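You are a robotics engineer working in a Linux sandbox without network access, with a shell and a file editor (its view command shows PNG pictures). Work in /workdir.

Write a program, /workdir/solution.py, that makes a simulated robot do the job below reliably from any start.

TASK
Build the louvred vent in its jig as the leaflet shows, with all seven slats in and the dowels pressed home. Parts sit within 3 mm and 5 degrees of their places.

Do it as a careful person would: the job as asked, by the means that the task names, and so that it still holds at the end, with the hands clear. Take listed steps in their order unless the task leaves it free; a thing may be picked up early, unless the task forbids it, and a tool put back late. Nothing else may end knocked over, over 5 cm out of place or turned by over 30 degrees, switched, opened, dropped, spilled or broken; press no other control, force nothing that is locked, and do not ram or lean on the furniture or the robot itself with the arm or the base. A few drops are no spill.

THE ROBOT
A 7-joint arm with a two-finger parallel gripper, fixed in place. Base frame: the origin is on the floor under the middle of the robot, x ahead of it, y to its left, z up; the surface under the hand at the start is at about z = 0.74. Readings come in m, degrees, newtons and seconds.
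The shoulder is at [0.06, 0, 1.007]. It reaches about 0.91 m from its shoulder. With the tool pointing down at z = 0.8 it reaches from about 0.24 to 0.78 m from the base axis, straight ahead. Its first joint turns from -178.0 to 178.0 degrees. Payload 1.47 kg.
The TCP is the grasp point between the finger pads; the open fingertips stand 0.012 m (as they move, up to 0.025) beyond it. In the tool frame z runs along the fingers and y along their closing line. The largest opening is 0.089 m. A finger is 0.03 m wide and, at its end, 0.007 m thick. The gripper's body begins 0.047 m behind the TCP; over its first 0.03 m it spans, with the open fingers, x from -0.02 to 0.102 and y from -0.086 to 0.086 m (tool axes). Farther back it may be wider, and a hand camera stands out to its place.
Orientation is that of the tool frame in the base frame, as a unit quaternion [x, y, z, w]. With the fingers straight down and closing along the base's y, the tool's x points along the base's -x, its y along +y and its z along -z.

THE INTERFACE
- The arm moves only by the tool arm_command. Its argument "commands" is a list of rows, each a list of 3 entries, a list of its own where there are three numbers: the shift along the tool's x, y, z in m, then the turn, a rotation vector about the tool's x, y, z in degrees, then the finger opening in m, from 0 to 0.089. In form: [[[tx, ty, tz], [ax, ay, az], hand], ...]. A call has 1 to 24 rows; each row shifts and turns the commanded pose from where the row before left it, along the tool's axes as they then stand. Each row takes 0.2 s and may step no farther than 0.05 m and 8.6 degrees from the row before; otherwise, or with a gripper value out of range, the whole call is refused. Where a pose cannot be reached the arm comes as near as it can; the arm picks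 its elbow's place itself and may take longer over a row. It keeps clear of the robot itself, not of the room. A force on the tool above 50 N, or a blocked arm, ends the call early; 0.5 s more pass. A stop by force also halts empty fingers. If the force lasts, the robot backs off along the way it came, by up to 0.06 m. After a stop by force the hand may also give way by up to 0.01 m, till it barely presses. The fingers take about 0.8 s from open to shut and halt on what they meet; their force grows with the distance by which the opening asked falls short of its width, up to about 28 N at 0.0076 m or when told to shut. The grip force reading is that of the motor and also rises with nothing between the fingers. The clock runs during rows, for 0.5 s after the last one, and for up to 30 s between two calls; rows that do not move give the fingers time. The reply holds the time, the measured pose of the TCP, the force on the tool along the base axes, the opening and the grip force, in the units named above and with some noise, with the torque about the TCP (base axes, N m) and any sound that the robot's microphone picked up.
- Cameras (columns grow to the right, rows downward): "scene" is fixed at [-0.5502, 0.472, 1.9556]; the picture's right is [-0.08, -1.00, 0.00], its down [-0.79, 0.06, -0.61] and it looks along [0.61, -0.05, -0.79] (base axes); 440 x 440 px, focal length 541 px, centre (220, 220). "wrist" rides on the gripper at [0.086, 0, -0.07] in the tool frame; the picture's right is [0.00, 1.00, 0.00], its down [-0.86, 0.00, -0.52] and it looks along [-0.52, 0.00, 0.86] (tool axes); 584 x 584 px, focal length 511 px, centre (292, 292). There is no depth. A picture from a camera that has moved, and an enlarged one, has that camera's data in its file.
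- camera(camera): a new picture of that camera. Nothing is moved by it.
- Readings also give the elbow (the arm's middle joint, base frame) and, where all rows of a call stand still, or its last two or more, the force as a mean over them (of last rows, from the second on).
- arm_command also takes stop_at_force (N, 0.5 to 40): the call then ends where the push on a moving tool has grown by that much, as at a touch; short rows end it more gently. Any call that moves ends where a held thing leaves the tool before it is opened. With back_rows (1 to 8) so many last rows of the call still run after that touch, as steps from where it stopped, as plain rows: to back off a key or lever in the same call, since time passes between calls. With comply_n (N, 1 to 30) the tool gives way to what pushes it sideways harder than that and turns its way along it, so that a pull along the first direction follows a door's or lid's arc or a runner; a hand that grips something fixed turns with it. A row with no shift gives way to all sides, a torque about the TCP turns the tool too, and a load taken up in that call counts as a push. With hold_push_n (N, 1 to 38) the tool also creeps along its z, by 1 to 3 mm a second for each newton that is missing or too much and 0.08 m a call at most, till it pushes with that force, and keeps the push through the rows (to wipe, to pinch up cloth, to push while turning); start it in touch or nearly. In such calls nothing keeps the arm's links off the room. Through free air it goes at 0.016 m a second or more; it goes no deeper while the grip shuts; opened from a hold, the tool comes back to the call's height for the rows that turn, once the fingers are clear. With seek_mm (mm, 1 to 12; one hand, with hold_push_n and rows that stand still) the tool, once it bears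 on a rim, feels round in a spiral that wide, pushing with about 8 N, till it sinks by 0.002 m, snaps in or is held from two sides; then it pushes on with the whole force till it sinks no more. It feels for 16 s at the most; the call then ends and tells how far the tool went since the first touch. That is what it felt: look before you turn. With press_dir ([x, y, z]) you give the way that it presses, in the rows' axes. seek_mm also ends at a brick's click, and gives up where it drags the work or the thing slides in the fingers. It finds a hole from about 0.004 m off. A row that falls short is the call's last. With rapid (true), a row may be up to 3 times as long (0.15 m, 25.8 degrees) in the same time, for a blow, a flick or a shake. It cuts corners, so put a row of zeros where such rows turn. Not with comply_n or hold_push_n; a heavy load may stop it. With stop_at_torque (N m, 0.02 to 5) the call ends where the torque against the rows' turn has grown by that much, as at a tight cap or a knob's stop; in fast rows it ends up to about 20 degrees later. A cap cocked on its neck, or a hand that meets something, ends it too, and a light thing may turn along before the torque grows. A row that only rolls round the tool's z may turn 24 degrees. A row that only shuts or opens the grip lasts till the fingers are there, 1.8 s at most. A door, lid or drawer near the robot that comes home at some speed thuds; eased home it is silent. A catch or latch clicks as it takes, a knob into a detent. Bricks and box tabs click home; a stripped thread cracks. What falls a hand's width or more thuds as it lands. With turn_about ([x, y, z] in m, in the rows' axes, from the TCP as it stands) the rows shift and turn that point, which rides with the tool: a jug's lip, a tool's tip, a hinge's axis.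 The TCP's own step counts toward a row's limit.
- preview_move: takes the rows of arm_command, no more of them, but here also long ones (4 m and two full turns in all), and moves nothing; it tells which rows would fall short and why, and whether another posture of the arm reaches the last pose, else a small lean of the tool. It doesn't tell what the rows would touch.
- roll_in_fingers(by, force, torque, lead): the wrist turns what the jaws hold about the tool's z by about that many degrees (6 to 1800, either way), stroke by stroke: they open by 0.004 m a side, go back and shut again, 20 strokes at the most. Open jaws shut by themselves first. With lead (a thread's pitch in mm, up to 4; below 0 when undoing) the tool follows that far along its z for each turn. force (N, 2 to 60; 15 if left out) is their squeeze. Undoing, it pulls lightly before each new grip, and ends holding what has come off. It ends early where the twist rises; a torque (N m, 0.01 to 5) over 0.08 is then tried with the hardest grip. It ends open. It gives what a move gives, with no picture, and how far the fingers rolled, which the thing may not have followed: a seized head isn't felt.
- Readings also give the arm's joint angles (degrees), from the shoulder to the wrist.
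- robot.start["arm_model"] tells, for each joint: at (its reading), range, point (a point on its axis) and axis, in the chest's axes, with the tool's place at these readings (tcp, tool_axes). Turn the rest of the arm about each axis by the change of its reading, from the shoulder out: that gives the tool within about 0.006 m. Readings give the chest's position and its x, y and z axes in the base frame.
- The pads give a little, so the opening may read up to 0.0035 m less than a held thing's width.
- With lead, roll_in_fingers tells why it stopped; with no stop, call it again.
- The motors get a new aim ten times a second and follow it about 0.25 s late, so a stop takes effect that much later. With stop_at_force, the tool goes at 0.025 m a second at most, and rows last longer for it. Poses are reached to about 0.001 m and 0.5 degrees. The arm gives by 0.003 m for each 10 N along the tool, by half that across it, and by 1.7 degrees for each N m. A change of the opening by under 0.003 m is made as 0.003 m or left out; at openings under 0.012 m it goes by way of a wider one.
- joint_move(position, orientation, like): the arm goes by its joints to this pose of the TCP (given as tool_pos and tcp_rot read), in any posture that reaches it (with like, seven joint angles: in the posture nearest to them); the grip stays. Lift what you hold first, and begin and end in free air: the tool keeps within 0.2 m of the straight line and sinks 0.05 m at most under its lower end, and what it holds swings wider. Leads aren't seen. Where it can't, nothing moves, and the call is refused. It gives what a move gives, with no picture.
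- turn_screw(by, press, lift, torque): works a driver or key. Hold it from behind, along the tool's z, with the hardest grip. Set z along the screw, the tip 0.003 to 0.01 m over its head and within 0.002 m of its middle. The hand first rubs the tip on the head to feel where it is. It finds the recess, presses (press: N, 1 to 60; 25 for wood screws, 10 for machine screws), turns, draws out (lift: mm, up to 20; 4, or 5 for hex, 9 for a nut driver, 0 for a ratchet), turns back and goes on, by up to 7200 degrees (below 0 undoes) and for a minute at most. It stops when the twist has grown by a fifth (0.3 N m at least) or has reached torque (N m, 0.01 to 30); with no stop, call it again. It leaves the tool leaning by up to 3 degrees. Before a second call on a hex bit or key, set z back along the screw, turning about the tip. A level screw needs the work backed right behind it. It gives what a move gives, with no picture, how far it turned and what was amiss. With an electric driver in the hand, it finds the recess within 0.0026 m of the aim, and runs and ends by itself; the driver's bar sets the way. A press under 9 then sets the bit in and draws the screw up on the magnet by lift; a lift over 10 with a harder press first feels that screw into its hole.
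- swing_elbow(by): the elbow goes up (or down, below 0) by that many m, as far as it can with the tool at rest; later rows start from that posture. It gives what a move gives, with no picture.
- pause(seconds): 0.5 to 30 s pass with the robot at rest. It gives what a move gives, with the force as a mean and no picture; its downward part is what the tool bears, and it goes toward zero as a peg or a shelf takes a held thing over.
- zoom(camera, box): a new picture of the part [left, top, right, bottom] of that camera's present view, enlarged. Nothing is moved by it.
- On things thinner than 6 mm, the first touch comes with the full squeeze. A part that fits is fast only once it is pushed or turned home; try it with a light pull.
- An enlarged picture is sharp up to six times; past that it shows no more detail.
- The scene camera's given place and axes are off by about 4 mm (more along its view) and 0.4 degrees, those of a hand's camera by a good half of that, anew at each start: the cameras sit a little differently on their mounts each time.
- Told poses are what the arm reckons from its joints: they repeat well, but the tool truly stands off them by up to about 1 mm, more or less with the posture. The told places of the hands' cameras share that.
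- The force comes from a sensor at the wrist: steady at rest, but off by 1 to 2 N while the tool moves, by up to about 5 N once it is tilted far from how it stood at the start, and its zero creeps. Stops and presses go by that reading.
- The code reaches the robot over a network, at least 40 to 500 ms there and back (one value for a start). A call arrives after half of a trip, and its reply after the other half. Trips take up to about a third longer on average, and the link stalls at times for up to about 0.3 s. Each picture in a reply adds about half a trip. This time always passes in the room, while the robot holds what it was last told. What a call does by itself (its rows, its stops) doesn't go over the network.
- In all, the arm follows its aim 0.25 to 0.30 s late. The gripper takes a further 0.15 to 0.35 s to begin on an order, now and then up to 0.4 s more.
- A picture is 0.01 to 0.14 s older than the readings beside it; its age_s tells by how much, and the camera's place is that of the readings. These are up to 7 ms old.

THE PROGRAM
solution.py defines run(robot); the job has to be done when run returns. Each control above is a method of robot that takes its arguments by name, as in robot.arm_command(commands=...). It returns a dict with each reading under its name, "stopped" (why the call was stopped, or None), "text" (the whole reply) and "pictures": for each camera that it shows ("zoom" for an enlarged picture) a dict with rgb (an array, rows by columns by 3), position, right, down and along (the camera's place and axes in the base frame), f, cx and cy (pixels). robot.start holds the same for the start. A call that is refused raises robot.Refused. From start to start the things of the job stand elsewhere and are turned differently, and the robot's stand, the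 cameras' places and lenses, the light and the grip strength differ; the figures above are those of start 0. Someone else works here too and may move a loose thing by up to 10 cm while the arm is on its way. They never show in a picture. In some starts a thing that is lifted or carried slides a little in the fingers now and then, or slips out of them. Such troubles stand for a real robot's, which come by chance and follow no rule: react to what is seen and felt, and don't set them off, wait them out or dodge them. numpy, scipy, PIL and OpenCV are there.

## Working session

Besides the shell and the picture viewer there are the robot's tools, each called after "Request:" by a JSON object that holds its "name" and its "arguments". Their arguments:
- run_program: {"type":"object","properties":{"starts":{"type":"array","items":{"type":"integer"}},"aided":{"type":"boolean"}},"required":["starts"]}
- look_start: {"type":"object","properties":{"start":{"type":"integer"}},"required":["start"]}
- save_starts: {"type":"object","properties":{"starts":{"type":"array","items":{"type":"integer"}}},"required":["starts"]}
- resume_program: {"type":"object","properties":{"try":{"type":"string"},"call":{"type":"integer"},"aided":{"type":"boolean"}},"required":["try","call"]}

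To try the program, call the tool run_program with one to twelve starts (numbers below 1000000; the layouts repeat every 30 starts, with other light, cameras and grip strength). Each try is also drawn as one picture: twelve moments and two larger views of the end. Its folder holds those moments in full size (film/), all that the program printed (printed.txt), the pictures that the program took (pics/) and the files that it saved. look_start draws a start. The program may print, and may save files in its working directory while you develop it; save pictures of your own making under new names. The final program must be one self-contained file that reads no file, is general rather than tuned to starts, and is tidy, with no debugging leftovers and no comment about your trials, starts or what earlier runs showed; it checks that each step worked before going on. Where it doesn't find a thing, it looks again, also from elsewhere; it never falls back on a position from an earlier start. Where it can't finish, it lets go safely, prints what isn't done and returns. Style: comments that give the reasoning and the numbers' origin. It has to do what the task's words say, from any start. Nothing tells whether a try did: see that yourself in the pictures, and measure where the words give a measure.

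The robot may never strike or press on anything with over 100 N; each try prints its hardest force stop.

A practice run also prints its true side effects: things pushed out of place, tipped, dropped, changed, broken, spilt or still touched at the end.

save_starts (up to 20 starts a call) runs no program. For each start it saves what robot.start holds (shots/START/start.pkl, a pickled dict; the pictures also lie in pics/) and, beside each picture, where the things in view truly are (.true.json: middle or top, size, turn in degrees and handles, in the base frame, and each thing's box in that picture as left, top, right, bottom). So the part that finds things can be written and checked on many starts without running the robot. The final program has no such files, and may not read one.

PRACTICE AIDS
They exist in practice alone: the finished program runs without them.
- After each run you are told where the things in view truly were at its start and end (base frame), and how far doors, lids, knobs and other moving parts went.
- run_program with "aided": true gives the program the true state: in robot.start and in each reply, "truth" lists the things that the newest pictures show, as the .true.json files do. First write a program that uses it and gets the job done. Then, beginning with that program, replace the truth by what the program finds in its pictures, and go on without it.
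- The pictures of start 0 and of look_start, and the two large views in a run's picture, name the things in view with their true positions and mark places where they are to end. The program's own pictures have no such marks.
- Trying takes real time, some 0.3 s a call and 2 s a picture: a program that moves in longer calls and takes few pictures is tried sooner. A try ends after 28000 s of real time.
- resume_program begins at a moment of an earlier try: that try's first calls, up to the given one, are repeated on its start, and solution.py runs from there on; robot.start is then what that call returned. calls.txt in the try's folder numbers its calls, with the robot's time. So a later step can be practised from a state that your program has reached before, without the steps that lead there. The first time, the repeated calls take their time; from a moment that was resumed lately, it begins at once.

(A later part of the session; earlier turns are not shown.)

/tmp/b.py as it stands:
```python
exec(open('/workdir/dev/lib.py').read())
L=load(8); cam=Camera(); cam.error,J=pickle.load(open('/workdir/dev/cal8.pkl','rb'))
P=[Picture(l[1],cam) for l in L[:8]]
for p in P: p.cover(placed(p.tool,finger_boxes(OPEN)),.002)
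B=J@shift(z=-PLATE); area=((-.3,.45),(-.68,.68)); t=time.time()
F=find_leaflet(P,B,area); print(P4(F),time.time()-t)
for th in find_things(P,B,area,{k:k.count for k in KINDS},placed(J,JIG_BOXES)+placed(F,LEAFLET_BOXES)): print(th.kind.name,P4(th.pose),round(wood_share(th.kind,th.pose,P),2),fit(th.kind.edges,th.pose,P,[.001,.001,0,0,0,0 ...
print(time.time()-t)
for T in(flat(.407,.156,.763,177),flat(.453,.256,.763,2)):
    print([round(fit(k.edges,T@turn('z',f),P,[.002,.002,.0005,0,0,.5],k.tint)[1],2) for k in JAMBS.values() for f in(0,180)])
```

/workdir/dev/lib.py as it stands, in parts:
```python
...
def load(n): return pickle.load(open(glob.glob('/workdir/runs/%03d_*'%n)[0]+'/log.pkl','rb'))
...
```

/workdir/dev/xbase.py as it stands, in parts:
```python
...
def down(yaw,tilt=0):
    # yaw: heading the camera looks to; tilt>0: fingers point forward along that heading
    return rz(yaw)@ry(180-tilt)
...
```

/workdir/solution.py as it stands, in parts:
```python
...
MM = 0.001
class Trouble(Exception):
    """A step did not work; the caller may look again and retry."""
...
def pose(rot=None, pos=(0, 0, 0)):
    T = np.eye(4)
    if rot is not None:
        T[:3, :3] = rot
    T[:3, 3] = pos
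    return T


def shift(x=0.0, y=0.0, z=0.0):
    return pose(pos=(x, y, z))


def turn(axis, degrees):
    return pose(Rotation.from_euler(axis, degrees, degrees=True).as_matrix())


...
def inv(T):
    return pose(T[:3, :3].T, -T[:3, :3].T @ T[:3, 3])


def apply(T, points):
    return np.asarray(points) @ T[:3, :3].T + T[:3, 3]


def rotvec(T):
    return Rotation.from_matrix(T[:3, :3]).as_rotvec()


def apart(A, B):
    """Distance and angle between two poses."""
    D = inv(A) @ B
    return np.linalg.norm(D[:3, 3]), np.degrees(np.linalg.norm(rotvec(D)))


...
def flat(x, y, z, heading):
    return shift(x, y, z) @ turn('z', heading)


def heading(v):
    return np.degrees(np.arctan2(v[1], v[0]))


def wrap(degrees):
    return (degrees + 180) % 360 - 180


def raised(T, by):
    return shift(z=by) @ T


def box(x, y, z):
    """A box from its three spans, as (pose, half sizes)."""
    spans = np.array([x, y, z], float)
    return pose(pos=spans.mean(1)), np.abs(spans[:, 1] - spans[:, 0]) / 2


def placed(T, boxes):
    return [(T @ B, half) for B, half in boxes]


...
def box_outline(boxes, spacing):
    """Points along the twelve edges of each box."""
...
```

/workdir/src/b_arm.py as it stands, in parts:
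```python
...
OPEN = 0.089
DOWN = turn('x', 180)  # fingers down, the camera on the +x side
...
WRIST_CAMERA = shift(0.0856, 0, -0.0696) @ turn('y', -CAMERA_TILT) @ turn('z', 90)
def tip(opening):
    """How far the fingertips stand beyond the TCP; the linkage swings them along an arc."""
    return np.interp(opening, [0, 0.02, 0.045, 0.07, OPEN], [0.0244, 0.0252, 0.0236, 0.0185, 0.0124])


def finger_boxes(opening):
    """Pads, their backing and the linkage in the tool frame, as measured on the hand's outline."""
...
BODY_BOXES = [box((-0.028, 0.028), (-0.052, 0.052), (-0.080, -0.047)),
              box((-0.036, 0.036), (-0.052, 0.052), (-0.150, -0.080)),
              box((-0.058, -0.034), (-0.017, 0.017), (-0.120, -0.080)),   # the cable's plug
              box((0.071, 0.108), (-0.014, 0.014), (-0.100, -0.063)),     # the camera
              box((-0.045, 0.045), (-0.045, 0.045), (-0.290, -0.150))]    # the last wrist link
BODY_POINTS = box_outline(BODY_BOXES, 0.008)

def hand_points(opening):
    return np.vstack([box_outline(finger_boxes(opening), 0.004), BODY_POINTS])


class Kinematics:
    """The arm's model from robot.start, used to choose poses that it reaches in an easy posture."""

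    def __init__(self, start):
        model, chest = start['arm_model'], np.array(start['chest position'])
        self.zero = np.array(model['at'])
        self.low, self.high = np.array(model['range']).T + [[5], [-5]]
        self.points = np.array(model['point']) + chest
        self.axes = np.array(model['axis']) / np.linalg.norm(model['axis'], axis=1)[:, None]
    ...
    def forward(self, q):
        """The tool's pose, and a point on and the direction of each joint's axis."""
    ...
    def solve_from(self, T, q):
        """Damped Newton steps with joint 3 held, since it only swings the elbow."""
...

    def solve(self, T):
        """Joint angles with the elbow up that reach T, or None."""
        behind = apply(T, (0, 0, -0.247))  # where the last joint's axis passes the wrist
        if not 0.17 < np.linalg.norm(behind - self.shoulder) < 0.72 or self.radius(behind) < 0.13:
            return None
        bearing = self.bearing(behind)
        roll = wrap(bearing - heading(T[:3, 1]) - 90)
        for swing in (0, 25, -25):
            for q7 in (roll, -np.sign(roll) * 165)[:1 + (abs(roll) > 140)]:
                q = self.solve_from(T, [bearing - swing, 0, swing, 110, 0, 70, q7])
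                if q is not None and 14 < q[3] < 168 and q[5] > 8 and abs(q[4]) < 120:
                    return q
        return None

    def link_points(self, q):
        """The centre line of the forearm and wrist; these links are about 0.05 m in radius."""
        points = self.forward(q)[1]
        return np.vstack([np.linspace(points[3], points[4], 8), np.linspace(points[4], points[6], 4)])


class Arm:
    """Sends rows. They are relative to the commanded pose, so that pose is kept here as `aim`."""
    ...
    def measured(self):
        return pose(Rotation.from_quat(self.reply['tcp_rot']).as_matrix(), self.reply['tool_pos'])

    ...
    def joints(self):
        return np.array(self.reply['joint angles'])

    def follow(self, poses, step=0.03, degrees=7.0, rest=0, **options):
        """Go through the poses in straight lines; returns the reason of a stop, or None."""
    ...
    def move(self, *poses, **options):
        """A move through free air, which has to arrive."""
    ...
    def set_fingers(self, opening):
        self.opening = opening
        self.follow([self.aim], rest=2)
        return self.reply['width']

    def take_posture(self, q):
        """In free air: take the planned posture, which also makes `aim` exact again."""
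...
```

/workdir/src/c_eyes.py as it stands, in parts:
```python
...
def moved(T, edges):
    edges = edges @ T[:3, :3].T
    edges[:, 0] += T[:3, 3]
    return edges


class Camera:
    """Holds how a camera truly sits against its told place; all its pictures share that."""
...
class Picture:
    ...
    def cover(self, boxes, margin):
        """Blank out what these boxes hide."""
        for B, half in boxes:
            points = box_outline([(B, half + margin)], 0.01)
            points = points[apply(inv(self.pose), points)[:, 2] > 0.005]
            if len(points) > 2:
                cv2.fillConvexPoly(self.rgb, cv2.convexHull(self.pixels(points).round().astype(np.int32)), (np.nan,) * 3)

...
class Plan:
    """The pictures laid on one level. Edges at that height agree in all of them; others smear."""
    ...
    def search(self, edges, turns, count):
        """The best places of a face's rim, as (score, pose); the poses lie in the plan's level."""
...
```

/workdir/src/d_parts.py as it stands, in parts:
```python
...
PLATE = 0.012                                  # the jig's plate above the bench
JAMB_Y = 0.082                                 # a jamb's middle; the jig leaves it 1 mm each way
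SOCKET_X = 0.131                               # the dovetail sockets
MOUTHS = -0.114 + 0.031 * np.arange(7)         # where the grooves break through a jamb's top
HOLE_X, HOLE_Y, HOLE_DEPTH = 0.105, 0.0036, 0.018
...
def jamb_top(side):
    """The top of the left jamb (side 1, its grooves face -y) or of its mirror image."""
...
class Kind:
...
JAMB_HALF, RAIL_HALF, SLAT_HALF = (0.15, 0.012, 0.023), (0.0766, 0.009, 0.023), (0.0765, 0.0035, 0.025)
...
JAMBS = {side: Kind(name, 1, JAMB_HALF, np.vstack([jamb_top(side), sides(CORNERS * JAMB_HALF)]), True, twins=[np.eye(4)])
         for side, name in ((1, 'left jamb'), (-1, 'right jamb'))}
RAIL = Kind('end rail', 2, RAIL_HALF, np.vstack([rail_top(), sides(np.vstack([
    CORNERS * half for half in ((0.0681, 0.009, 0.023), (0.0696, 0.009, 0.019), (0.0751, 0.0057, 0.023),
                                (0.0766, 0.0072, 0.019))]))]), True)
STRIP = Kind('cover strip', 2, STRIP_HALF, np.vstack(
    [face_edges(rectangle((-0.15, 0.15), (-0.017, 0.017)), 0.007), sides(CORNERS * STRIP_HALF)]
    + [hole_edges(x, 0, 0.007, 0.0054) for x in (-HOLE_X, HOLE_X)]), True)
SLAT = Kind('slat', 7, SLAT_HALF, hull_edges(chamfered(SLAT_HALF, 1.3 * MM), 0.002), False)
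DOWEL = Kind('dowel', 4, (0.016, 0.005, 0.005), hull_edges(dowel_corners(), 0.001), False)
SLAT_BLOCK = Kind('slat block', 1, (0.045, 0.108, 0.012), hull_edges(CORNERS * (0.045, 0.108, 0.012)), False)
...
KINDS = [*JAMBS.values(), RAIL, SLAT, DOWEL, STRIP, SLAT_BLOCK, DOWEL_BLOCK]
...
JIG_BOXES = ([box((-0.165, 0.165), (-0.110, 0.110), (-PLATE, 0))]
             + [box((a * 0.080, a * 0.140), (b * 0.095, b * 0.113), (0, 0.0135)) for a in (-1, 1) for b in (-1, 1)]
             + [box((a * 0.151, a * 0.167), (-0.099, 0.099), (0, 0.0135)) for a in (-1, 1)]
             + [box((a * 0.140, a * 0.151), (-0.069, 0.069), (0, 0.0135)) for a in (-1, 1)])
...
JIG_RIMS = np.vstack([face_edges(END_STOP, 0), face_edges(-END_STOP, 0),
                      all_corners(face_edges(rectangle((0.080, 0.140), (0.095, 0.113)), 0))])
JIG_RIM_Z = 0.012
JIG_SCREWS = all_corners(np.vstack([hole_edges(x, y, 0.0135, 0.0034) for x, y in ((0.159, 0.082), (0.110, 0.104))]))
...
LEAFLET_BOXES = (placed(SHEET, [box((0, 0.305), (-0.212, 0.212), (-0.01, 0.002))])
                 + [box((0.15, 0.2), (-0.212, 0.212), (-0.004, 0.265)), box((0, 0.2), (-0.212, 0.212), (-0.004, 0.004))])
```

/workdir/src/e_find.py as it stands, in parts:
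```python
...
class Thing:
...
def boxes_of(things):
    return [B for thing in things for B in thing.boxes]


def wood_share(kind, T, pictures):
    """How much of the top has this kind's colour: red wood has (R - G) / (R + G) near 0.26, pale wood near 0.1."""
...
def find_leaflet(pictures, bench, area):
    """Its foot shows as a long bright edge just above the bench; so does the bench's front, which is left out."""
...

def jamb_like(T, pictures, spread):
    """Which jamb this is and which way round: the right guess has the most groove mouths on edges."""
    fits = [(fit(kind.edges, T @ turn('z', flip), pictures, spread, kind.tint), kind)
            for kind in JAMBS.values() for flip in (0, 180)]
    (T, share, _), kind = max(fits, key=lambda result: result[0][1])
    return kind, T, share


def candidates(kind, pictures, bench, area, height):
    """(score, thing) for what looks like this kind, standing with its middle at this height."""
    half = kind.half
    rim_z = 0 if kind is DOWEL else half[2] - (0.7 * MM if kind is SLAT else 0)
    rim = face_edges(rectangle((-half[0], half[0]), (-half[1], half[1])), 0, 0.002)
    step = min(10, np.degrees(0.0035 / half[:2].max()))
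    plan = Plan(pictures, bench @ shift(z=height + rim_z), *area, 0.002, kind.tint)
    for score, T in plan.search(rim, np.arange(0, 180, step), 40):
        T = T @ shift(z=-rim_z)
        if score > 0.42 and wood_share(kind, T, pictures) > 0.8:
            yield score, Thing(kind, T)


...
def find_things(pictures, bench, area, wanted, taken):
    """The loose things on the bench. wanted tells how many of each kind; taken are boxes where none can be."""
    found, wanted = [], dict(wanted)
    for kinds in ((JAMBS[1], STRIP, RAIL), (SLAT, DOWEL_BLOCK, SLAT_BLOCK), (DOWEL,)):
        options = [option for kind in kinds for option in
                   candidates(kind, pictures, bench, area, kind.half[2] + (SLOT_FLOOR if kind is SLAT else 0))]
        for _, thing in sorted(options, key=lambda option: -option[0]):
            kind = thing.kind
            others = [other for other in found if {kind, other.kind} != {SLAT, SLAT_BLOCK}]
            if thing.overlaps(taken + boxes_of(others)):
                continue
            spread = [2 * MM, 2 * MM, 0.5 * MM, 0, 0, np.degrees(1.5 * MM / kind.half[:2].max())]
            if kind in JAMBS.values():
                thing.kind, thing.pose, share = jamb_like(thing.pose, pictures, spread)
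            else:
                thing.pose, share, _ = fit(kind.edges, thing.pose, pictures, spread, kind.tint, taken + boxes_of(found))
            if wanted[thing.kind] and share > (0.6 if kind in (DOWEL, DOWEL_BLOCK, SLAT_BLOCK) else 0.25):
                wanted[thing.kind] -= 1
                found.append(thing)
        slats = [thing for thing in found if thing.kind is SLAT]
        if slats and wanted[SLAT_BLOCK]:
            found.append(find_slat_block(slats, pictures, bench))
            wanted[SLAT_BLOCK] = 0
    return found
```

```bash
cd /workdir; python - <<'E'
p='/workdir/src/e_find.py'; s=open(p).read()
a=s.index("def jamb_like"); b=s.index("def candidates")
s=s[:a]+'''def jamb_like(T, pictures, spread):
    """Which jamb this is and which way round: only the right guess has its groove mouths on edges."""
    guesses = []
    for (side, kind), flip in itertools.product(JAMBS.items(), (0, 180)):
        placing, share, _ = fit(kind.edges, T @ turn('z', flip), pictures, spread, kind.tint)
        x, y, z = kind.edges[:, 0].T
        mouths = kind.edges[(np.abs(x) < 0.121) & (np.abs(y * side + 0.008) < 0.0035) & (z > 0.022)]
        guesses.append((share + fit(mouths, placing, pictures, np.zeros(6), kind.tint)[1], kind, placing, share))
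    return max(guesses, key=lambda guess: guess[0])[1:]


'''+s[b:]
s=s.replace("""                thing.pose, share, _ = fit(kind.edges, thing.pose, pictures, spread, kind.tint, taken + boxes_of(found))
""","""                edges = SLAT_TOP if kind is SLAT else kind.edges
                thing.pose, share, _ = fit(edges, thing.pose, pictures, spread, kind.tint, taken + boxes_of(found))
""")
open(p,'w').write(s)
p='/workdir/src/d_parts.py'; s=open(p).read()
s=s.replace("DOWEL = Kind(","SLAT_TOP = SLAT.edges[SLAT.edges[:, 0, 2] > 0.018]   # what shows of it between its neighbours\nDOWEL = Kind(")
open(p,'w').write(s)

p='/workdir/src/b_arm.py'; s=open(p).read()
a=s.index("def hand_points"); b=s.index("class Kinematics")
s=s[:a]+'''class Hand:
    """The hand at one opening, with what it holds, as boxes and as points on their edges."""

    def __init__(self, opening, load=()):
        fingers = finger_boxes(opening)
        self.boxes = fingers + BODY_BOXES + list(load)
        self.points = np.vstack([box_outline(fingers + list(load), 0.005), BODY_POINTS])

    def lowest(self, T):
        return (self.points @ T[2, :3]).min() + T[2, 3]


'''+s[b:]
a=s.index("    def solve(self, T):"); b=s.index("    def link_points")
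s=s[:a]+'''    def solve(self, T):
        """Joint angles with the elbow up that reach T, or None."""
        behind = apply(T, (0, 0, -0.247))  # where the last joint's axis passes the wrist
        if not 0.17 < np.linalg.norm(behind - self.shoulder) < 0.72 or self.radius(behind) < 0.13:
            return None
        bearing = self.bearing(behind)
        roll = wrap(bearing - heading(T[:3, 1]) - 90)
        for q7 in (roll, -np.sign(roll) * 165)[:1 + (abs(roll) > 140)]:
            q = self.solve_from(T, [bearing, 0, 0, 110, 0, 70, q7])
            if q is not None and 14 < q[3] < 168 and q[5] > 8 and abs(q[4]) < 120:
                return q
        return None

    @staticmethod
    def strain(q):
        """Zero for an easy posture, about one where the arm is nearly stretched or folded or a joint near its end."""
        return (np.maximum([(35 - q[3]) / 20, (q[3] - 148) / 20, (30 - q[5]) / 20, (abs(q[4]) - 80) / 40,
                            (abs(q[6]) - 150) / 20], 0) ** 2).sum()

'''+s[b:]
open(p,'w').write(s)
E
cat > src/f_plan.py <<'E'


# ---------------------------------------------------------------------------- planning

PAD = 0.016          # half the width of a pad
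SPARE = 0.010        # the fingers come in this much wider than a part
LET_GO = 0.006       # and open by this much to let go of it
ROOM = 0.0015        # the least gap between the hand and anything else


class Room:
    """What the hand has to keep clear of: boxes, and the bench under them."""

    def __init__(self, boxes, level):
        self.boxes, self.level = boxes, level
        self.points = box_outline(boxes, 0.006)

    def gap(self, T, hand):
        corners = apply(inv(T), self.points)
        corners = corners[((corners > hand.points.min(0) - 0.02) & (corners < hand.points.max(0) + 0.02)).all(1)]
        return min(gap(apply(T, hand.points), self.boxes), gap(corners, hand.boxes) if len(corners) else 1)

    def clear(self, T, hand):
        """The gap, counting the bench as far less of a danger, since its height is known best."""
        return min(self.gap(T, hand), 0.05 if hand.lowest(T) > self.level else -1)


class Grip:
    """A way to hold a thing across its y, with the pads' lowest corner `depth` under its top.

    The pads lie `offset` from its middle toward the camera's side. `lean` tips the fingers that
    way, which lifts the camera. `cost` ranks the grips of one kind.
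    """

    def __init__(self, half, cost, offset, lean, depth, flip):
        self.cost, self.width = cost, 2 * half[1]
        a = np.radians(lean)
        tips = shift(offset + PAD * np.cos(a) * np.clip(lean / 45, -1, 1), 0, half[2] - depth + PAD * abs(np.sin(a)))
        self.tool = turn('z', flip) @ tips @ DOWN @ turn('y', lean) @ shift(z=-tip(self.width))
        self.pivot = apply(turn('z', flip), (offset, 0, half[2] - depth / 2))


def grips(half, choices):
    """choices are (cost, offset, lean, depth) in mm and degrees; the camera may be at either end."""
    return sorted((Grip(half, cost, offset * MM, lean, depth * MM, flip) for cost, offset, lean, depth in choices
                   for flip in (0, 180)), key=lambda grip: grip.cost)


def any_grips(half):
    """Grips that only have to carry a thing; the best is upright, deep and over the middle."""
    height = 2 * half[2] / MM
    depths = [min(28, height - 1.5)] + [18] * (height > 30)
    offsets = [0] + [sign * part * half[0] / MM for part in (0.2, 0.4, 0.6) for sign in (1, -1)]
    return grips(half, [(abs(offset) / 50 + abs(lean) / 30 + i / 2, offset, lean, depth) for offset in offsets
                        for lean in (0, 15, -15, 30, -30, 45) for i, depth in enumerate(depths)])


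# Grips for building in. The camera sees about 80 mm ahead of the pads, so rails, slats and strips
# are held such that an end or a hole is in view. A lying dowel is taken by one end with the hand
# leaning 60 degrees, which leaves it leaning 30 degrees the other way once the dowel stands up.
FITTING_GRIPS = {
    **{kind: any_grips(kind.half) for kind in JAMBS.values()},
    RAIL: grips(RAIL.half, [(cost + i / 2, offset, lean, depth) for i, depth in enumerate((28, 20)) for cost, offset, lean
                            in ((0, 0, 15), (0.4, 15, 0), (0.6, 0, 30), (1.2, 35, -12), (1.5, -10, 45))]),
    SLAT: grips(SLAT.half, [(lean / 50, max(0, 12 - lean), lean, 13 + lean / 10) for lean in (0, 15, 30, 40, 50, 60)]),
    DOWEL: grips(DOWEL.half, [(abs(lean - 60) / 10, -7, lean, 9.2) for lean in (60, 55, 63)]),
    STRIP: grips(STRIP.half, [(abs(offset) / 50 + lean / 50, offset, lean, 11.5) for offset, lean in
                              ((40, 0), (65, 0), (90, 0), (22, 15), (45, 15), (8, 30), (35, 30))]),
}


class Seat:
    """Where a part belongs. It goes in along the frame's -z and first meets its guides `travel` before home.

    `lies` are its possible poses in that frame. The hand takes it in at least to `least` before
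    home, and at most to `most`, with a push of no more than `push`.
    """

    def __init__(self, name, kind, frame, lies, travel, least=0.0, most=0.0, push=14):
        self.name, self.kind, self.frame, self.lies = name, kind, frame, lies
        self.travel, self.least, self.most, self.push = travel, least, most, push

    def backed(self, T, by):
        return shift(*self.frame[:3, 2] * by) @ T

    def error(self, T):
        """How far a part at T is from home: along the way in, across it, and in degrees."""
        offset = apply(inv(self.frame), T[:3, 3])
        if self.kind is DOWEL:
            angle = np.degrees(np.arccos(min(1, abs(T[:3, 0] @ self.frame[:3, 2]))))
        else:
            angle = min(apart(self.frame @ self.lies[0] @ twin, T)[1] for twin in self.kind.twins)
        return offset[2], np.linalg.norm(offset[:2]), angle


class Planner:
    def __init__(self, kinematics):
        self.kinematics = kinematics

    def posture(self, T, room):
        """Joint angles for T with the forearm clear of the room, or None."""
        q = self.kinematics.solve(T)
        if q is None or gap(self.kinematics.link_points(q), room.boxes) < 0.05:
            return None
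        return q

    def stand(self, T, room, hand, way=(0, 0, 0.04)):
        """The cost of having the hand at T, coming from T + way, and the posture there."""
        q = self.posture(T, room)
        if q is None or self.kinematics.solve_from(shift(*way) @ T, q) is None:
            return np.inf, None
        least = min(room.clear(shift(*np.multiply(way, s)) @ T, hand) for s in (0, 0.25, 0.6))
        if least < ROOM:
            return np.inf, None
        return self.kinematics.strain(q) + max(0, 0.006 - least) / 0.004, q

    def release(self, seat, T, room, hand):
        """How far before home the hand has to let go, T being its pose with the part at home."""
        for short in np.arange(seat.most, seat.least + 1e-6, 1.5 * MM):
            if room.clear(seat.backed(T, short), hand) >= ROOM:
                return short
        return None

    def transfer(self, thing, choices, seats, room):
        """The best (grip, seat, lie) to take a thing to one of the seats, or None."""
        best, best_cost = None, np.inf
        open_hand, loose_hand = (Hand(max(choices[0].width + by, 0.0125)) for by in (SPARE, LET_GO))
        for grip in choices:
            if grip.cost >= best_cost:
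                break
            pick_cost, pick = self.stand(thing.pose @ grip.tool, room, open_hand)
            for seat, lie in ((seat, lie) for seat in seats for lie in seat.lies):
                if grip.cost + pick_cost >= best_cost:
                    break
                T = seat.frame @ lie @ grip.tool
                q = self.posture(seat.backed(T, seat.least), room)
                if q is None:
                    continue
                cost = grip.cost + pick_cost + self.kinematics.strain(q) + abs(q[6] - pick[6]) / 400
                if cost >= best_cost or self.kinematics.solve_from(raised(seat.backed(T, seat.travel), 0.04), q) is None:
                    continue
                short = self.release(seat, T, room, loose_hand)
                if short is not None and cost + (short - seat.most) / 0.006 < best_cost:
                    best, best_cost = (grip, seat, lie), cost + (short - seat.most) / 0.006
        return best

    def route(self, start, joints, goal, room, hand, height):
        """Poses from start to goal: up, across in an even sweep of the joints, and down.

        It goes at the lowest level, `height` or more above the bench, that is clear of the room.
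        """
        kinematics = self.kinematics
        for level in room.level + height + np.array([0, 0.015, 0.03, 0.045, 0.06, 0.09, 0.13, 0.18, 0.24]):
            A, B = (raised(T, max(0, level - hand.lowest(T))) for T in (start, goal))
            qa, qb = kinematics.solve_from(A, joints), kinematics.solve(B)
            if qb is None:
                continue
            qa = joints if qa is None else qa
            count = int(max(np.abs(qb - qa).max() / 6.5, apart(A, B)[0] / 0.035, apart(A, B)[1] / 7.5)) + 1
            sweep = [kinematics.forward(qa + (qb - qa) * i / count)[0] for i in range(1, count)]
            sweep = [raised(T, max(0, level - hand.lowest(T))) for T in sweep]
            if not sweep or all(room.gap(T, hand) > 0.012 for T in [A, *sweep, B]):
                # The arm lags its aim and would cut the corners without a still row there.
                return [A, A] * (A[2, 3] > start[2, 3]) + sweep + [B, B] * (B[2, 3] > goal[2, 3]) + [goal], qb
        raise Trouble('no clear way was found')
E
cat > src/g_build.py <<'E'


# ---------------------------------------------------------------------------- the job

TOLD_LEVEL = 0.74
AREA = ((-0.30, 0.45), (-0.68, 0.68))   # the part of the bench, in the jig's frame, that the arm can work on


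def view(target, bearing, tilt, distance):
    """The tool's pose for a picture of the target; the camera looks `tilt` from straight down toward `bearing`."""
    return (shift(*target) @ turn('z', bearing) @ DOWN @ turn('y', tilt) @ turn('z', 90) @ shift(z=-distance)
            @ inv(WRIST_CAMERA))


class Builder:
    def __init__(self, robot):
        self.robot, self.arm, self.camera = robot, Arm(robot), Camera()
        self.kinematics = self.arm.kinematics
        self.planner = Planner(self.kinematics)
        self.level = TOLD_LEVEL
        self.jig = self.leaflet = None
        self.loose, self.built = [], {}
        self.held = self.hold = self.grip = None   # the thing in the hand, its pose in the tool frame, its grip

    # ------------------------------------------------------------------ what is where

    @property
    def bench(self):
        return self.jig @ shift(z=-PLATE)

    def fixtures(self):
        boxes = boxes_of(self.built.values())
        if self.jig is not None:
            boxes += placed(self.jig, JIG_BOXES)
        if self.leaflet is not None:
            boxes += placed(self.leaflet, LEAFLET_BOXES)
        return boxes

    def room(self, but=None):
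        floor = [box((-0.07, 0.19), (-0.13, 0.13), (self.level, self.level + 0.2))]   # the arm's own foot
        return Room(floor + self.fixtures() + boxes_of(thing for thing in self.loose if thing is not but), self.level)

    def hand(self):
        return Hand(self.grip.width, [(self.hold, self.held.kind.half)]) if self.held else Hand(self.arm.opening)

    def station(self, x):
        """The frame midway between the jambs, x along them."""
        left, right = (apply(self.built[JAMBS[side].name].pose, (x, 0, 0)) for side in (1, -1))
        return flat(*(left + right) / 2, heading(left - right) - 90)

    def seat(self, kind, place):
        both_ways = [np.eye(4), turn('z', 180)]
        if kind in JAMBS.values():
            return Seat(kind.name, kind, self.jig @ shift(0, place * JAMB_Y, kind.half[2]), [np.eye(4)], 0.0135)
        if kind is RAIL:
            return Seat('near rail' if place < 0 else 'far rail', kind, self.station(place * SOCKET_X) @ turn('z', 90),
                        both_ways, 0.046)
        if kind is SLAT:
            # The grooves fall away from the robot at 45 degrees and hold a slat's middle 21 mm under their mouths.
            frame = self.station(MOUTHS[place] + 0.021) @ shift(z=0.002) @ turn('y', -45) @ turn('z', 90)
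            return Seat(f'slat {place + 1}', kind, frame, both_ways, 0.0585, least=0.041, most=0.029, push=10)
        side, end = place
        name = 'left' if side > 0 else 'right'
        top = self.built[JAMBS[side].name].pose @ shift(0, side * HOLE_Y, JAMB_HALF[2])
        if kind is STRIP:
            return Seat(name + ' strip', kind, top @ shift(z=kind.half[2]), both_ways, 0.014)
        frame = top @ shift(end * HOLE_X, 0, kind.half[0] - HOLE_DEPTH)
        lies = [turn('z', a) @ turn('y', b) for a in range(0, 360, 30) for b in (90, -90)]
        return Seat(f"{'near' if end < 0 else 'far'} {name} dowel", kind, frame, lies, HOLE_DEPTH,
                    least=0.012, most=0.006, push=8)

    # ------------------------------------------------------------------ moving and looking

    def travel(self, goal, height=None):
        """A load is carried low, as by a careful person; the empty hand goes over whatever may stand there."""
        height = height or (0.02 if self.held else 0.09)
        poses, q = self.planner.route(self.arm.aim, self.arm.joints, goal, self.room(self.held), self.hand(), height)
        self.arm.move(*poses, step=0.045, degrees=8.4)
        self.arm.take_posture(self.arm.joints if self.held else self.kinematics.solve_from(goal, q))

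    def snap(self):
        picture = Picture(self.robot.camera(camera='wrist')['pictures']['wrist'], self.camera)
        picture.cover(placed(picture.tool, finger_boxes(self.arm.reply['width'])), 1.5 * MM)
        return picture

    def look_from(self, views, height=None):
        """A picture from the first of these poses that the arm reaches with ease, or None."""
        room, hand = self.room(), Hand(OPEN)
        for T in views:
            q = self.planner.posture(T, room)
            if q is not None and self.kinematics.strain(q) < 0.5 and room.gap(T, hand) > 0.03:
                self.arm.opening = OPEN
                self.travel(T, height)
                return self.snap()
        return None

    def look_down_on(self, targets):
        """Pictures from 0.45 m up, which keeps the hand above the leaflet."""
        if abs(wrap(self.kinematics.bearing(targets[-1]) - self.arm.joints[0])) < abs(
                wrap(self.kinematics.bearing(targets[0]) - self.arm.joints[0])):
            targets = targets[::-1]
        pictures = [self.look_from((view(target, self.kinematics.bearing(target), tilt, 0.45 / np.cos(np.radians(tilt)))
                                    for tilt in (0, 10, -10, 20, -20, 30, -31, 40)), 0.28) for target in targets]
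        return [picture for picture in pictures if picture]

    def look_round_jig(self, sides):
        """Pictures that each hold the whole jig, from these bearings in its frame."""
        ahead = heading(self.jig[:3, 0])
        pictures = [self.look_from((view(self.jig[:3, 3], ahead + side + off, tilt, 0.33) for off in (0, 20, -20)
                                    for tilt in ((-25, -15) if side else (5, -5, -15))), 0.14) for side in sides]
        return [picture for picture in pictures if picture]

    def survey(self, attempt=0):
        """Pictures of all the bench in reach; each further attempt looks from other places."""
        x, y = 0.04 * np.array([(0, 0), (1, 1), (-1, -1), (1, -1)][attempt % 4])
        return self.look_down_on([apply(self.bench, (x + across, y + along, 0)) for along, order in
                                  ((-0.42, 1), (-0.14, -1), (0.14, 1), (0.42, -1)) for across in (-0.05, 0.2)[::order]])

    def find_jig(self):
        """First in the fixed camera's picture, else in a sweep of the wrist camera."""
        shoulder = self.kinematics.shoulder
        self.jig = find_jig([Picture(self.robot.start['pictures']['scene'], Camera())], self.level, shoulder)
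        for radius in (0.45, 0.55):
            if self.jig is None:
                arc = [apply(flat(*shoulder[:2], self.level, a), (radius, 0, 0)) for a in range(-75, 76, 25)]
                self.jig = find_jig(self.look_down_on(arc), self.level, shoulder)
        if self.jig is None:
            raise Trouble('the jig was not found')

    def calibrate(self):
        """The jig's place and the wrist camera's mounting, from the screws seen from three sides."""
        pictures = []
        for sides in ((90, 0, -90), (-60, 30, 120)):
            pictures += self.look_round_jig(sides)
            self.camera.error = np.eye(4)
            (_, T), = Plan(pictures, self.jig @ shift(z=JIG_RIM_Z), (-0.25, 0.25), (-0.2, 0.2), 0.003).search(
                JIG_RIMS, np.arange(-4, 5), 1)
            T, _, _ = fit(JIG_RIMS, T, pictures, [0.004, 0.004, 0.003, 0, 0, 1],
                          camera_spread=[0.004, 0.004, 0.004, 0.3, 0.3, 0.3])
            T = T @ shift(z=-JIG_RIM_Z)
            for _ in range(3):
                T, share, count = fit(JIG_SCREWS, T, pictures, [0.002, 0.002, 0.002, 0, 0, 0.5],
                                      camera_spread=[0.002, 0.002, 0.002, 0.3, 0.3, 0.3])
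            if share > 0.7 and count > 200:
                self.jig, self.level = T, T[2, 3] - PLATE
                return
        raise Trouble('the jig could not be measured')

    def take_stock(self, pictures=None):
        """Find all that is not built in yet, looking again from elsewhere while something is missing."""
        wanted = {kind: kind.count - sum(thing.kind is kind for thing in self.built.values()) for kind in KINDS}
        pictures = pictures or self.survey()
        for attempt in range(1, 3):
            leaflet = find_leaflet(pictures, self.bench, AREA)
            self.leaflet = self.leaflet if leaflet is None else leaflet
            self.loose = find_things(pictures, self.bench, AREA, wanted, self.fixtures())
            if self.leaflet is not None and len(self.loose) == sum(wanted.values()):
                return
            if attempt < 2:
                pictures = pictures + self.survey(attempt)

    def measure_frame(self):
        """Measure all that is built in, from two sides."""
        pictures = self.look_round_jig((90, -90) if self.arm.joints[6] < 0 else (-90, 90))
        for name, thing in self.built.items():
            others = [other for other in self.built.values() if other is not thing]
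            screens = placed(self.jig, JIG_BOXES) + boxes_of(others)
            edges = jamb_top(1 if thing.kind is JAMBS[1] else -1) if thing.kind in JAMBS.values() else thing.kind.edges
            T, share, count = fit(edges, thing.pose, pictures, [0.0015, 0.0015, 0.0005, 0, 0, 0.5], thing.kind.tint, screens)
            if thing.kind in JAMBS.values() and share > 0.4 and count > 100:
                thing.pose = flat(*T[:2, 3], thing.pose[2, 3], heading(T[:3, 0]))

    # ------------------------------------------------------------------ picking up

    def pick(self, thing, grip):
        """Look at the thing from just above, grip it and lift it."""
        arm, kind = self.arm, thing.kind
        arm.opening = OPEN
        self.travel(raised(thing.pose @ grip.tool, 0.075), 0.07)
        picture = self.snap()
        screens = self.room(thing).boxes
        edges = SLAT_TOP if kind is SLAT else kind.edges
        spread = [0.002, 0.002, 0, 0, 0, min(5, np.degrees(0.0015 / kind.half[0]))]
        T, share, count = fit(edges, thing.pose, [picture], spread, kind.tint, screens)
        if share < 0.4 or count < 25 or wood_share(kind, T, [picture]) < 0.8:
            raise Trouble(f'the {kind.name} is not where it was')
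        thing.pose = T
        at = thing.pose @ grip.tool
        arm.opening = grip.width + SPARE
        arm.move(raised(at, 2 * kind.half[2] * (kind is not SLAT) * 0.6 + 0.022), step=0.012, rest=3)
        if arm.follow([at], step=0.004, stop_at_force=6):
            arm.follow([raised(arm.aim, 0.05)])
            raise Trouble(f'the fingers met something beside the {kind.name}')
        tool = arm.measured
        width = arm.set_fingers(0)
        if not -4 * MM < width - grip.width < 1.5 * MM:
            arm.set_fingers(grip.width + SPARE)
            arm.follow([raised(arm.aim, 0.05)])
            raise Trouble(f'the fingers did not close on the {kind.name}')
        # The pads centre the part and square it; its place along them stays as it was seen.
        hold = inv(tool) @ thing.pose
        along = hold[:3, 0] * [1, 0, 1] / np.linalg.norm(hold[[0, 2], 0])
        across = np.array([0, np.sign(hold[1, 1]), 0])
        self.held, self.grip = thing, grip
        self.hold = pose(np.array([along, across, np.cross(along, across)]).T, hold[:3, 3] * [1, 0, 1])
        self.loose.remove(thing)
        arm.move(raised(at, 0.022), step=0.008)

    def see_hold(self, picture):
        """Measure how the part lies in the fingers: it can slide and swivel between the pads, and little else."""
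        kind, pivot = self.held.kind, shift(*self.grip.pivot)
        edges, guess = moved(inv(pivot), kind.edges), picture.tool @ self.hold @ pivot
        for slide, swivel in ((0.001, 0.7), (0.004, 4)):
            T, share, count = fit(edges, guess, [picture], [slide, 0.0005, slide, 0.2, swivel, 0.2], kind.tint)
            if share > 0.5 and count > 20:
                self.hold = inv(picture.tool) @ T @ inv(pivot)
                return
        raise Trouble(f'the {kind.name} is not seen in the fingers')

    # ------------------------------------------------------------------ building in

    def see_frame(self, picture):
        """Where the jambs show from this very posture, as a small move of the whole frame."""
        if not all(kind.name in self.built for kind in JAMBS.values()):
            return np.eye(4)
        centre = picture.tool @ self.hold
        picture.cover([(centre, self.held.kind.half)], 1.5 * MM)
        centre = pose(pos=centre[:3, 3])
        edges = np.vstack([moved(inv(centre) @ self.built[kind.name].pose, jamb_top(side)) for side, kind in JAMBS.items()])
        screens = boxes_of(thing for thing in self.built.values() if thing.kind in (DOWEL, STRIP))
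        T, share, count = fit(edges, centre, [picture], [0.0007, 0.0007, 0.0003, 0, 0, 0.15], RED, screens)
        return T @ inv(centre) if share > 0.35 and count > 15 else np.eye(4)

    def insert(self, seat, lie):
        """Take the held part into its seat; returns how far it still is from home."""
        arm = self.arm
        aside = seat.frame[:3, 1] * np.sign(seat.frame[:3, 1] @ (seat.frame[:3, 3] - self.jig[:3, 3])) * 0.035
        for attempt in range(5):
            # A strip would hide its dowels, so it is looked at from beside them.
            hover = shift(*aside * (seat.kind is STRIP)) @ seat.backed(seat.frame @ lie @ inv(self.hold), seat.travel + 0.015)
            if attempt:
                arm.move(hover)
            else:
                self.travel(hover)
            picture = self.snap()
            self.see_hold(picture)
            home = self.see_frame(picture) @ seat.frame @ lie @ inv(self.hold)
            short = self.planner.release(seat, home, self.room(), Hand(max(self.grip.width + LET_GO, 0.0125)))
            if short is None:
                raise Trouble(f'the {seat.name} has slid too far in the fingers')
            arm.move(*[seat.backed(home, seat.travel + 0.015)] * 2, seat.backed(home, seat.travel + 0.004), step=0.012)
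            steps = np.r_[np.arange(seat.travel + 0.002, seat.travel - 0.007, -0.0015), short - 0.001 * (short == 0)]
            arm.follow([seat.backed(home, by) for by in steps], step=0.003, stop_at_force=seat.push)
            left = (arm.measured[:3, 3] - home[:3, 3]) @ seat.frame[:3, 2]
            if left < max(seat.travel - 0.006, seat.least + 0.002):
                return left
            arm.follow([seat.backed(arm.aim, 0.008)], step=0.004)
        raise Trouble(f'the {seat.name} does not go in')

    def let_go(self, way):
        """Open a little and draw the fingers back the way they came."""
        arm = self.arm
        self.held.pose = arm.measured @ self.hold
        arm.set_fingers(max(self.grip.width + LET_GO, 0.0125))
        self.held = None
        arm.follow([shift(*way * 0.035) @ arm.aim], step=0.009)

    def press(self, seat, spot, start, force):
        """Push a spot (in the seat's frame) home with the shut fingers; returns how far it stays short."""
        arm, hand = self.arm, Hand(0)
        room = Room(self.room().boxes, self.level)
        point = apply(seat.frame, spot)
        options = []
        for a in range(0, 360, 90):
            T = flat(*point, heading(self.jig[:3, 0]) + a) @ DOWN @ shift(z=-tip(0))
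            q = self.planner.posture(T, room)
            if q is not None and room.gap(raised(T, 0.002), hand) > 0:
                options.append((self.kinematics.strain(q) + abs(q[6] - arm.joints[6]) / 400, a, T))
        if not options:
            raise Trouble(f'the fingers cannot get at the {seat.name}')
        home = min(options, key=lambda option: option[:2])[2]
        arm.opening = 0
        self.travel(raised(seat.backed(home, start), 0.008), 0.085)
        arm.follow([seat.backed(home, start), seat.backed(home, -0.012)], step=0.002, stop_at_force=force)
        left = (arm.measured[:3, 3] - home[:3, 3]) @ seat.frame[:3, 2]
        arm.follow([seat.backed(arm.aim, 0.015), raised(seat.backed(arm.aim, 0.015), 0.02)], step=0.008)
        return left

    def stage(self, thing, seat):
        """Set a part that cannot be built in from where it is down at a handier place."""
        raise Trouble(f'no grip takes the {thing.kind.name} to its place')

    def build_in(self, kind, place):
        seat = self.seat(kind, place)
        things = sorted((thing for thing in self.loose if thing.kind is kind),
                        key=lambda thing: self.kinematics.radius(thing.pose[:3, 3]))
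        if not things:
            raise Trouble(f'no {kind.name} is to be found')
        for thing in things:
            plan = self.planner.transfer(thing, FITTING_GRIPS[kind], [seat], self.room(thing))
            if plan:
                break
        else:
            thing = things[0]
            self.stage(thing, seat)
        grip, _, lie = plan
        self.pick(thing, grip)
        left = self.insert(seat, lie)
        self.let_go(seat.frame[:3, 2])
        self.snap()
        if kind is SLAT:
            left = self.press(seat, (0, 0.0028, SLAT_HALF[2] - 0.0006), left, 12)
        elif kind is DOWEL:
            left = self.press(seat, (0, 0, kind.half[0]), left, 30)
        thing.pose = seat.frame @ lie
        self.built[seat.name] = thing

    def prepare(self):
        self.find_jig()
        pictures = self.survey()
        self.leaflet = find_leaflet(pictures, self.bench, AREA)
        self.calibrate()
        self.take_stock(pictures)


STEPS = ([(JAMBS[side], side) for side in (1, -1)] + [(RAIL, end) for end in (-1, 1)] + [(SLAT, k) for k in range(7)]
         + [(DOWEL, (side, end)) for side in (1, -1) for end in (-1, 1)] + [(STRIP, (side, 0)) for side in (1, -1)])
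E
cat > dev/wrap.py <<'E'


# ================= dev instrumentation
import pickle,time,traceback,builtins
np.set_printoptions(precision=2,suppress=True,linewidth=200)
LOG=[]; NCALL=[0]
def P6(T): return np.r_[T[:3,3]*1e3,np.degrees(rotvec(T))].round(2)
def P4(T): return np.r_[T[:3,3]*1e3,heading(T[:3,0])].round(1)
_init=Picture.__init__
def _pinit(self,data,camera):
    _init(self,data,camera); self.n=len(LOG); LOG.append(dict(data=data,fits=[],call=NCALL[0]))
Picture.__init__=_pinit
_fit=fit
def fit(edges,guess,pictures,spread,tint=WOOD,screens=(),camera_spread=None):
    r=_fit(edges,guess,pictures,spread,tint,screens,camera_spread)
    who=sys._getframe(1).f_code.co_name
    if who not in('find_things','jamb_like','find_leaflet','find_slat_block','<listcomp>'):
        print('    fit',who,'pic',pictures[0].n,'d',P6(inv(guess)@r[0]),'share %.2f n %d'%r[1:])
        for p in pictures: LOG[p.n]['fits'].append(dict(who=who,edges=edges.astype(np.float32),guess=guess,T=r[0],spread=spread,tint=tint,screens=screens,err=p.camera.error,mask=np.packbits(np.isnan(p.rgb[...,0]))))
    return r
import sys
class Spy:
    def __init__(s,r): s.r=r; s.start=r.start; s.Refused=r.Refused
    def __getattr__(s,n):
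        def f(**k):
            NCALL[0]+=1; r=getattr(s.r,n)(**k)
            if n=='arm_command' and (len(k)>1 or r['stopped']): print('    call',NCALL[0],'t',r['time_s'],'F',r['ft_force'],'M',r['torque'],'w',r['width'],(r['stopped'] or '')[:70])
            return r
        return f
def _trace(name,after=None):
    f=getattr(Builder,name)
    def g(self,*a,**k):
        r=f(self,*a,**k)
        if after: after(self,r,*a)
        return r
    setattr(Builder,name,g)
_trace('travel',lambda s,r,*a:print('    at',P4(s.arm.aim),'q',s.arm.joints.round().astype(int),'off',P6(inv(s.arm.aim)@s.arm.measured)[:3]))
_trace('calibrate',lambda s,r:print('JIG',P4(s.jig),'cam',P6(s.camera.error)))
_trace('take_stock',lambda s,r,*a:print('STOCK',[(t.kind.name,*P4(t.pose).round().astype(int).tolist()) for t in s.loose],None if s.leaflet is None else P4(s.leaflet)))
_trace('pick',lambda s,r,t,g:print('  picked',t.kind.name,'grip',P6(g.tool),'cost',round(g.cost,2),'w',s.arm.reply['width']))
_trace('insert',lambda s,r,*a:print('  inserted, left %.1f'%(r*1e3)))
_trace('press',lambda s,r,*a:print('  pressed, left %.1f'%(r*1e3)))
_trace('measure_frame',lambda s,r,*a:print('  frame',[(n,P4(inv(s.jig)@t.pose)) for n,t in s.built.items() if 'jamb' in n]))
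def save_state(b,name):
    th=lambda t:(t.kind.name,t.pose)
    pickle.dump(dict(call=NCALL[0],err=b.camera.error,level=b.level,jig=b.jig,leaflet=b.leaflet,loose=[th(t) for t in b.loose],built={n:th(t) for n,t in b.built.items()},aim=b.arm.aim,opening=b.arm.opening,model=MODEL[0]),open(name,'wb'))
def load_state(b,d):
    K={k.name:k for k in KINDS}; th=lambda t:Thing(K[t[0]],t[1])
    b.camera.error,b.level,b.jig,b.leaflet=d['err'],d['level'],d['jig'],d['leaflet']; b.loose=[th(t) for t in d['loose']]; b.built={n:th(t) for n,t in d['built'].items()}
    b.arm.aim,b.arm.opening=d['aim'],d['opening']; NCALL[0]=d['call']
MODEL=[None]
def run(robot):
    robot=Spy(robot); t0=time.time()
    if STATE: robot.start={**robot.start,**STATE['model']}
    MODEL[0]={k:robot.start[k] for k in('arm_model','chest position')}
    b=Builder(robot)
    try:
        if STATE: load_state(b,STATE)
        else: b.prepare()
        for i,(kind,place) in enumerate(STEPS):
            if not FIRST<=i<LAST: continue
            save_state(b,'state%d.pkl'%i); print('STEP',i,kind.name,place,'call',NCALL[0],'t',b.arm.reply['time_s'],'real',round(time.time()-t0))
            b.build_in(kind,place)
            if i in(1,3,10,14,16): b.measure_frame()
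        save_state(b,'state%d.pkl'%LAST); print('END call',NCALL[0],'t',b.arm.reply['time_s'],'real',round(time.time()-t0))
    except Exception: print(traceback.format_exc())
    pickle.dump(LOG,open('log.pkl','wb'))
E
cat > dev/mk.py <<'E'
import sys,glob,pickle
# mk.py final | mk.py first last [run]
src=''.join(open(f).read() for f in sorted(glob.glob('/workdir/src/*.py')))
if sys.argv[1]!='final':
    first,last=int(sys.argv[1]),int(sys.argv[2]); st=None
    if len(sys.argv)>3:
        d=glob.glob('/workdir/runs/%03d_*'%int(sys.argv[3]))[0]; st=open(d+'/state%d.pkl'%first,'rb').read(); print(d,'call',pickle.loads(st)['call'])
    src+=open('/workdir/dev/wrap.py').read()+'\nFIRST,LAST=%d,%d\nSTATE=%s\n'%(first,last,'pickle.loads(%r)'%st if st else None)
open('/workdir/solution.py','w').write(src)
E
python /tmp/b.py | tail -3; python dev/mk.py 0 5; python -c "import runpy; runpy.run_path('/workdir/solution.py')"
```

```text
Traceback (most recent call last):
  File "/tmp/b.py", line 1, in <module>
    exec(open('/workdir/dev/lib.py').read())
    ~~~~^^^^^^^^^^^^^^^^^^^^^^^^^^^^^^^^^^^^
  File "<string>", line 2, in <module>
  File "/workdir/src/f_plan.py", line 62, in <module>
    **{kind: any_grips(kind.half) for kind in JAMBS.values()},
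             ~~~~~~~~~^^^^^^^^^^^
  File "/workdir/src/f_plan.py", line 52, in any_grips
    depths = [min(28, height - 1.5)] + [18] * (height > 30)
                                       ~~~~~^~~~~~~~~~~~~~~
TypeError: can't multiply sequence by non-int of type 'numpy.bool'
Traceback (most recent call last):
  File "<string>", line 1, in <module>
    import runpy; runpy.run_path('/workdir/solution.py')
                  ~~~~~~~~~~~~~~^^^^^^^^^^^^^^^^^^^^^^^^
  File "/workdir/solution.py", line 829, in <module>
    **{kind: any_grips(kind.half) for kind in JAMBS.values()},
             ~~~~~~~~~^^^^^^^^^^^
  File "/workdir/solution.py", line 819, in any_grips
    depths = [min(28, height - 1.5)] + [18] * (height > 30)
                                       ~~~~~^~~~~~~~~~~~~~~
TypeError: can't multiply sequence by non-int of type 'numpy.bool'
```

```bash
cd /workdir; python - <<'E'
p='/workdir/src/f_plan.py'; s=open(p).read()
s=s.replace("depths = [min(28, height - 1.5)] + [18] * (height > 30)","depths = (28, 18) if height > 30 else (height - 1.5,)")
s=s.replace("return [A, A] * (A[2, 3] > start[2, 3]) + sweep + [B, B] * (B[2, 3] > goal[2, 3]) + [goal], qb","return [A, A] * int(A[2, 3] > start[2, 3]) + sweep + [B, B] * int(B[2, 3] > goal[2, 3]) + [goal], qb")
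open(p,'w').write(s)
E
cat > dev/plantest.py <<'E'
exec(open('/workdir/dev/lib.py').read())
JG=pickle.load(open('/workdir/dev/jigs.pkl','rb'))
class R: pass
def layout(i):
    r=R(); r.start=pickle.load(open(f'/workdir/shots/{i}/start.pkl','rb')); b=Builder(r)
    x,y,a=JG[i]; b.jig=flat(x,y,.752,a); b.leaflet=b.jig@shift(.225,0,-.008)
    T=json.load(open(glob.glob(f'/workdir/shots/{i}/pics/*scene*.true.json')[0]))['things']; js=[1,-1]
    for t in T:
        P=flat(*t['centre'],t['yaw']); n=t['name']
        if n=='jamb': b.loose.append(Thing(JAMBS[js.pop()],P))
        if n=='end rail': b.loose.append(Thing(RAIL,P@turn('z',90)))
        if n=='cover strip': b.loose.append(Thing(STRIP,P))
        if n=='slat': b.loose.append(Thing(SLAT,P))
        if n=='dowel': b.loose.append(Thing(DOWEL,P@turn('z',90)))
    sl=[t for t in b.loose if t.kind is SLAT]; P=sl[0].pose.copy(); P[:2,3]=np.mean([t.pose[:2,3] for t in sl],0); P[2,3]=.752
    b.loose+= [Thing(SLAT_BLOCK,P),Thing(DOWEL_BLOCK,b.jig@shift(.025,-.395,-.002))]
    return b
if __name__=='__main__':
  for i in eval(sys.argv[1]):
    b=layout(i); out=''; t0=time.time()
    for kind,place in STEPS:
        seat=b.seat(kind,place); things=sorted((t for t in b.loose if t.kind is kind),key=lambda t:b.kinematics.radius(t.pose[:3,3]))
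        if not things: continue
        for thing in things:
            plan=b.planner.transfer(thing,FITTING_GRIPS[kind],[seat],b.room(thing))
            if plan: break
        b.loose.remove(thing); lie=seat.lies[0]
        if plan:
            g,_,lie=plan; T=seat.frame@lie@g.tool; sh=b.planner.release(seat,T,b.room(),Hand(max(g.width+LET_GO,.0125)))
            out+=' %s%d/%d'%(kind.name[-4],np.degrees(np.arccos(-g.tool[2,2]))+.5,abs(g.pivot[0])*1e3)+('(%d)'%((seat.travel-sh)*1e3) if sh else '')
            try:
                A=raised(thing.pose@g.tool,.022); b.planner.route(A,b.kinematics.solve(A),seat.backed(T,seat.travel+.015),b.room(),Hand(g.width,[(inv(g.tool),kind.half)]),.02)
            except Exception as e: out+='!ROUTE'
        else: out+=' %s--'%kind.name[-4]
        thing.pose=seat.frame@lie; b.built[seat.name]=thing
    print(i,out,round(time.time()-t0))
E
python dev/plantest.py '[12,2,0,11,9,16]'
```

```text
12  j0/0 j0/0 r30/0 r15/0 s-- s50/0(28) s-- s-- s-- s-- s-- o60/7(11) o60/7(11) o-- t0/40 t0/40 7
2  j0/0 j0/0 r15/0 r15/0 s50/0(18) s50/0(28) s40/0(28) s-- s-- s-- s-- o60/7(11) t0/40 t0/40 5
0  j0/0 j0/0 r15/0 r15/0 s50/0(18) s-- s-- s-- s-- s-- s-- o55/7(11) o55/7(11) o-- t0/40 t0/65 7
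11  j0/0 j0/0 r15/0 r15/0 s0/12(23) s0/12(29) s0/12(29) s15/0(29) s15/0(29) s0/12(29) s0/12(29) o55/7(11) o60/7(9) o60/7(11) t30/8 t-- 4
9  j0/0 j0/0 r15/0 r15/0 s0/12(23) s15/0(29) s30/0(29) s0/12(29) s0/12(29) s0/12(29) s0/12(29) o60/7(11) o-- o-- t15/22 t-- 4
16  j0/0 j0/0 r15/0 r15/0 s40/0(20) s30/0(29) s-- s-- s-- s-- s-- o60/7(11) o60/7(11) o-- t0/40 t0/40 6
```

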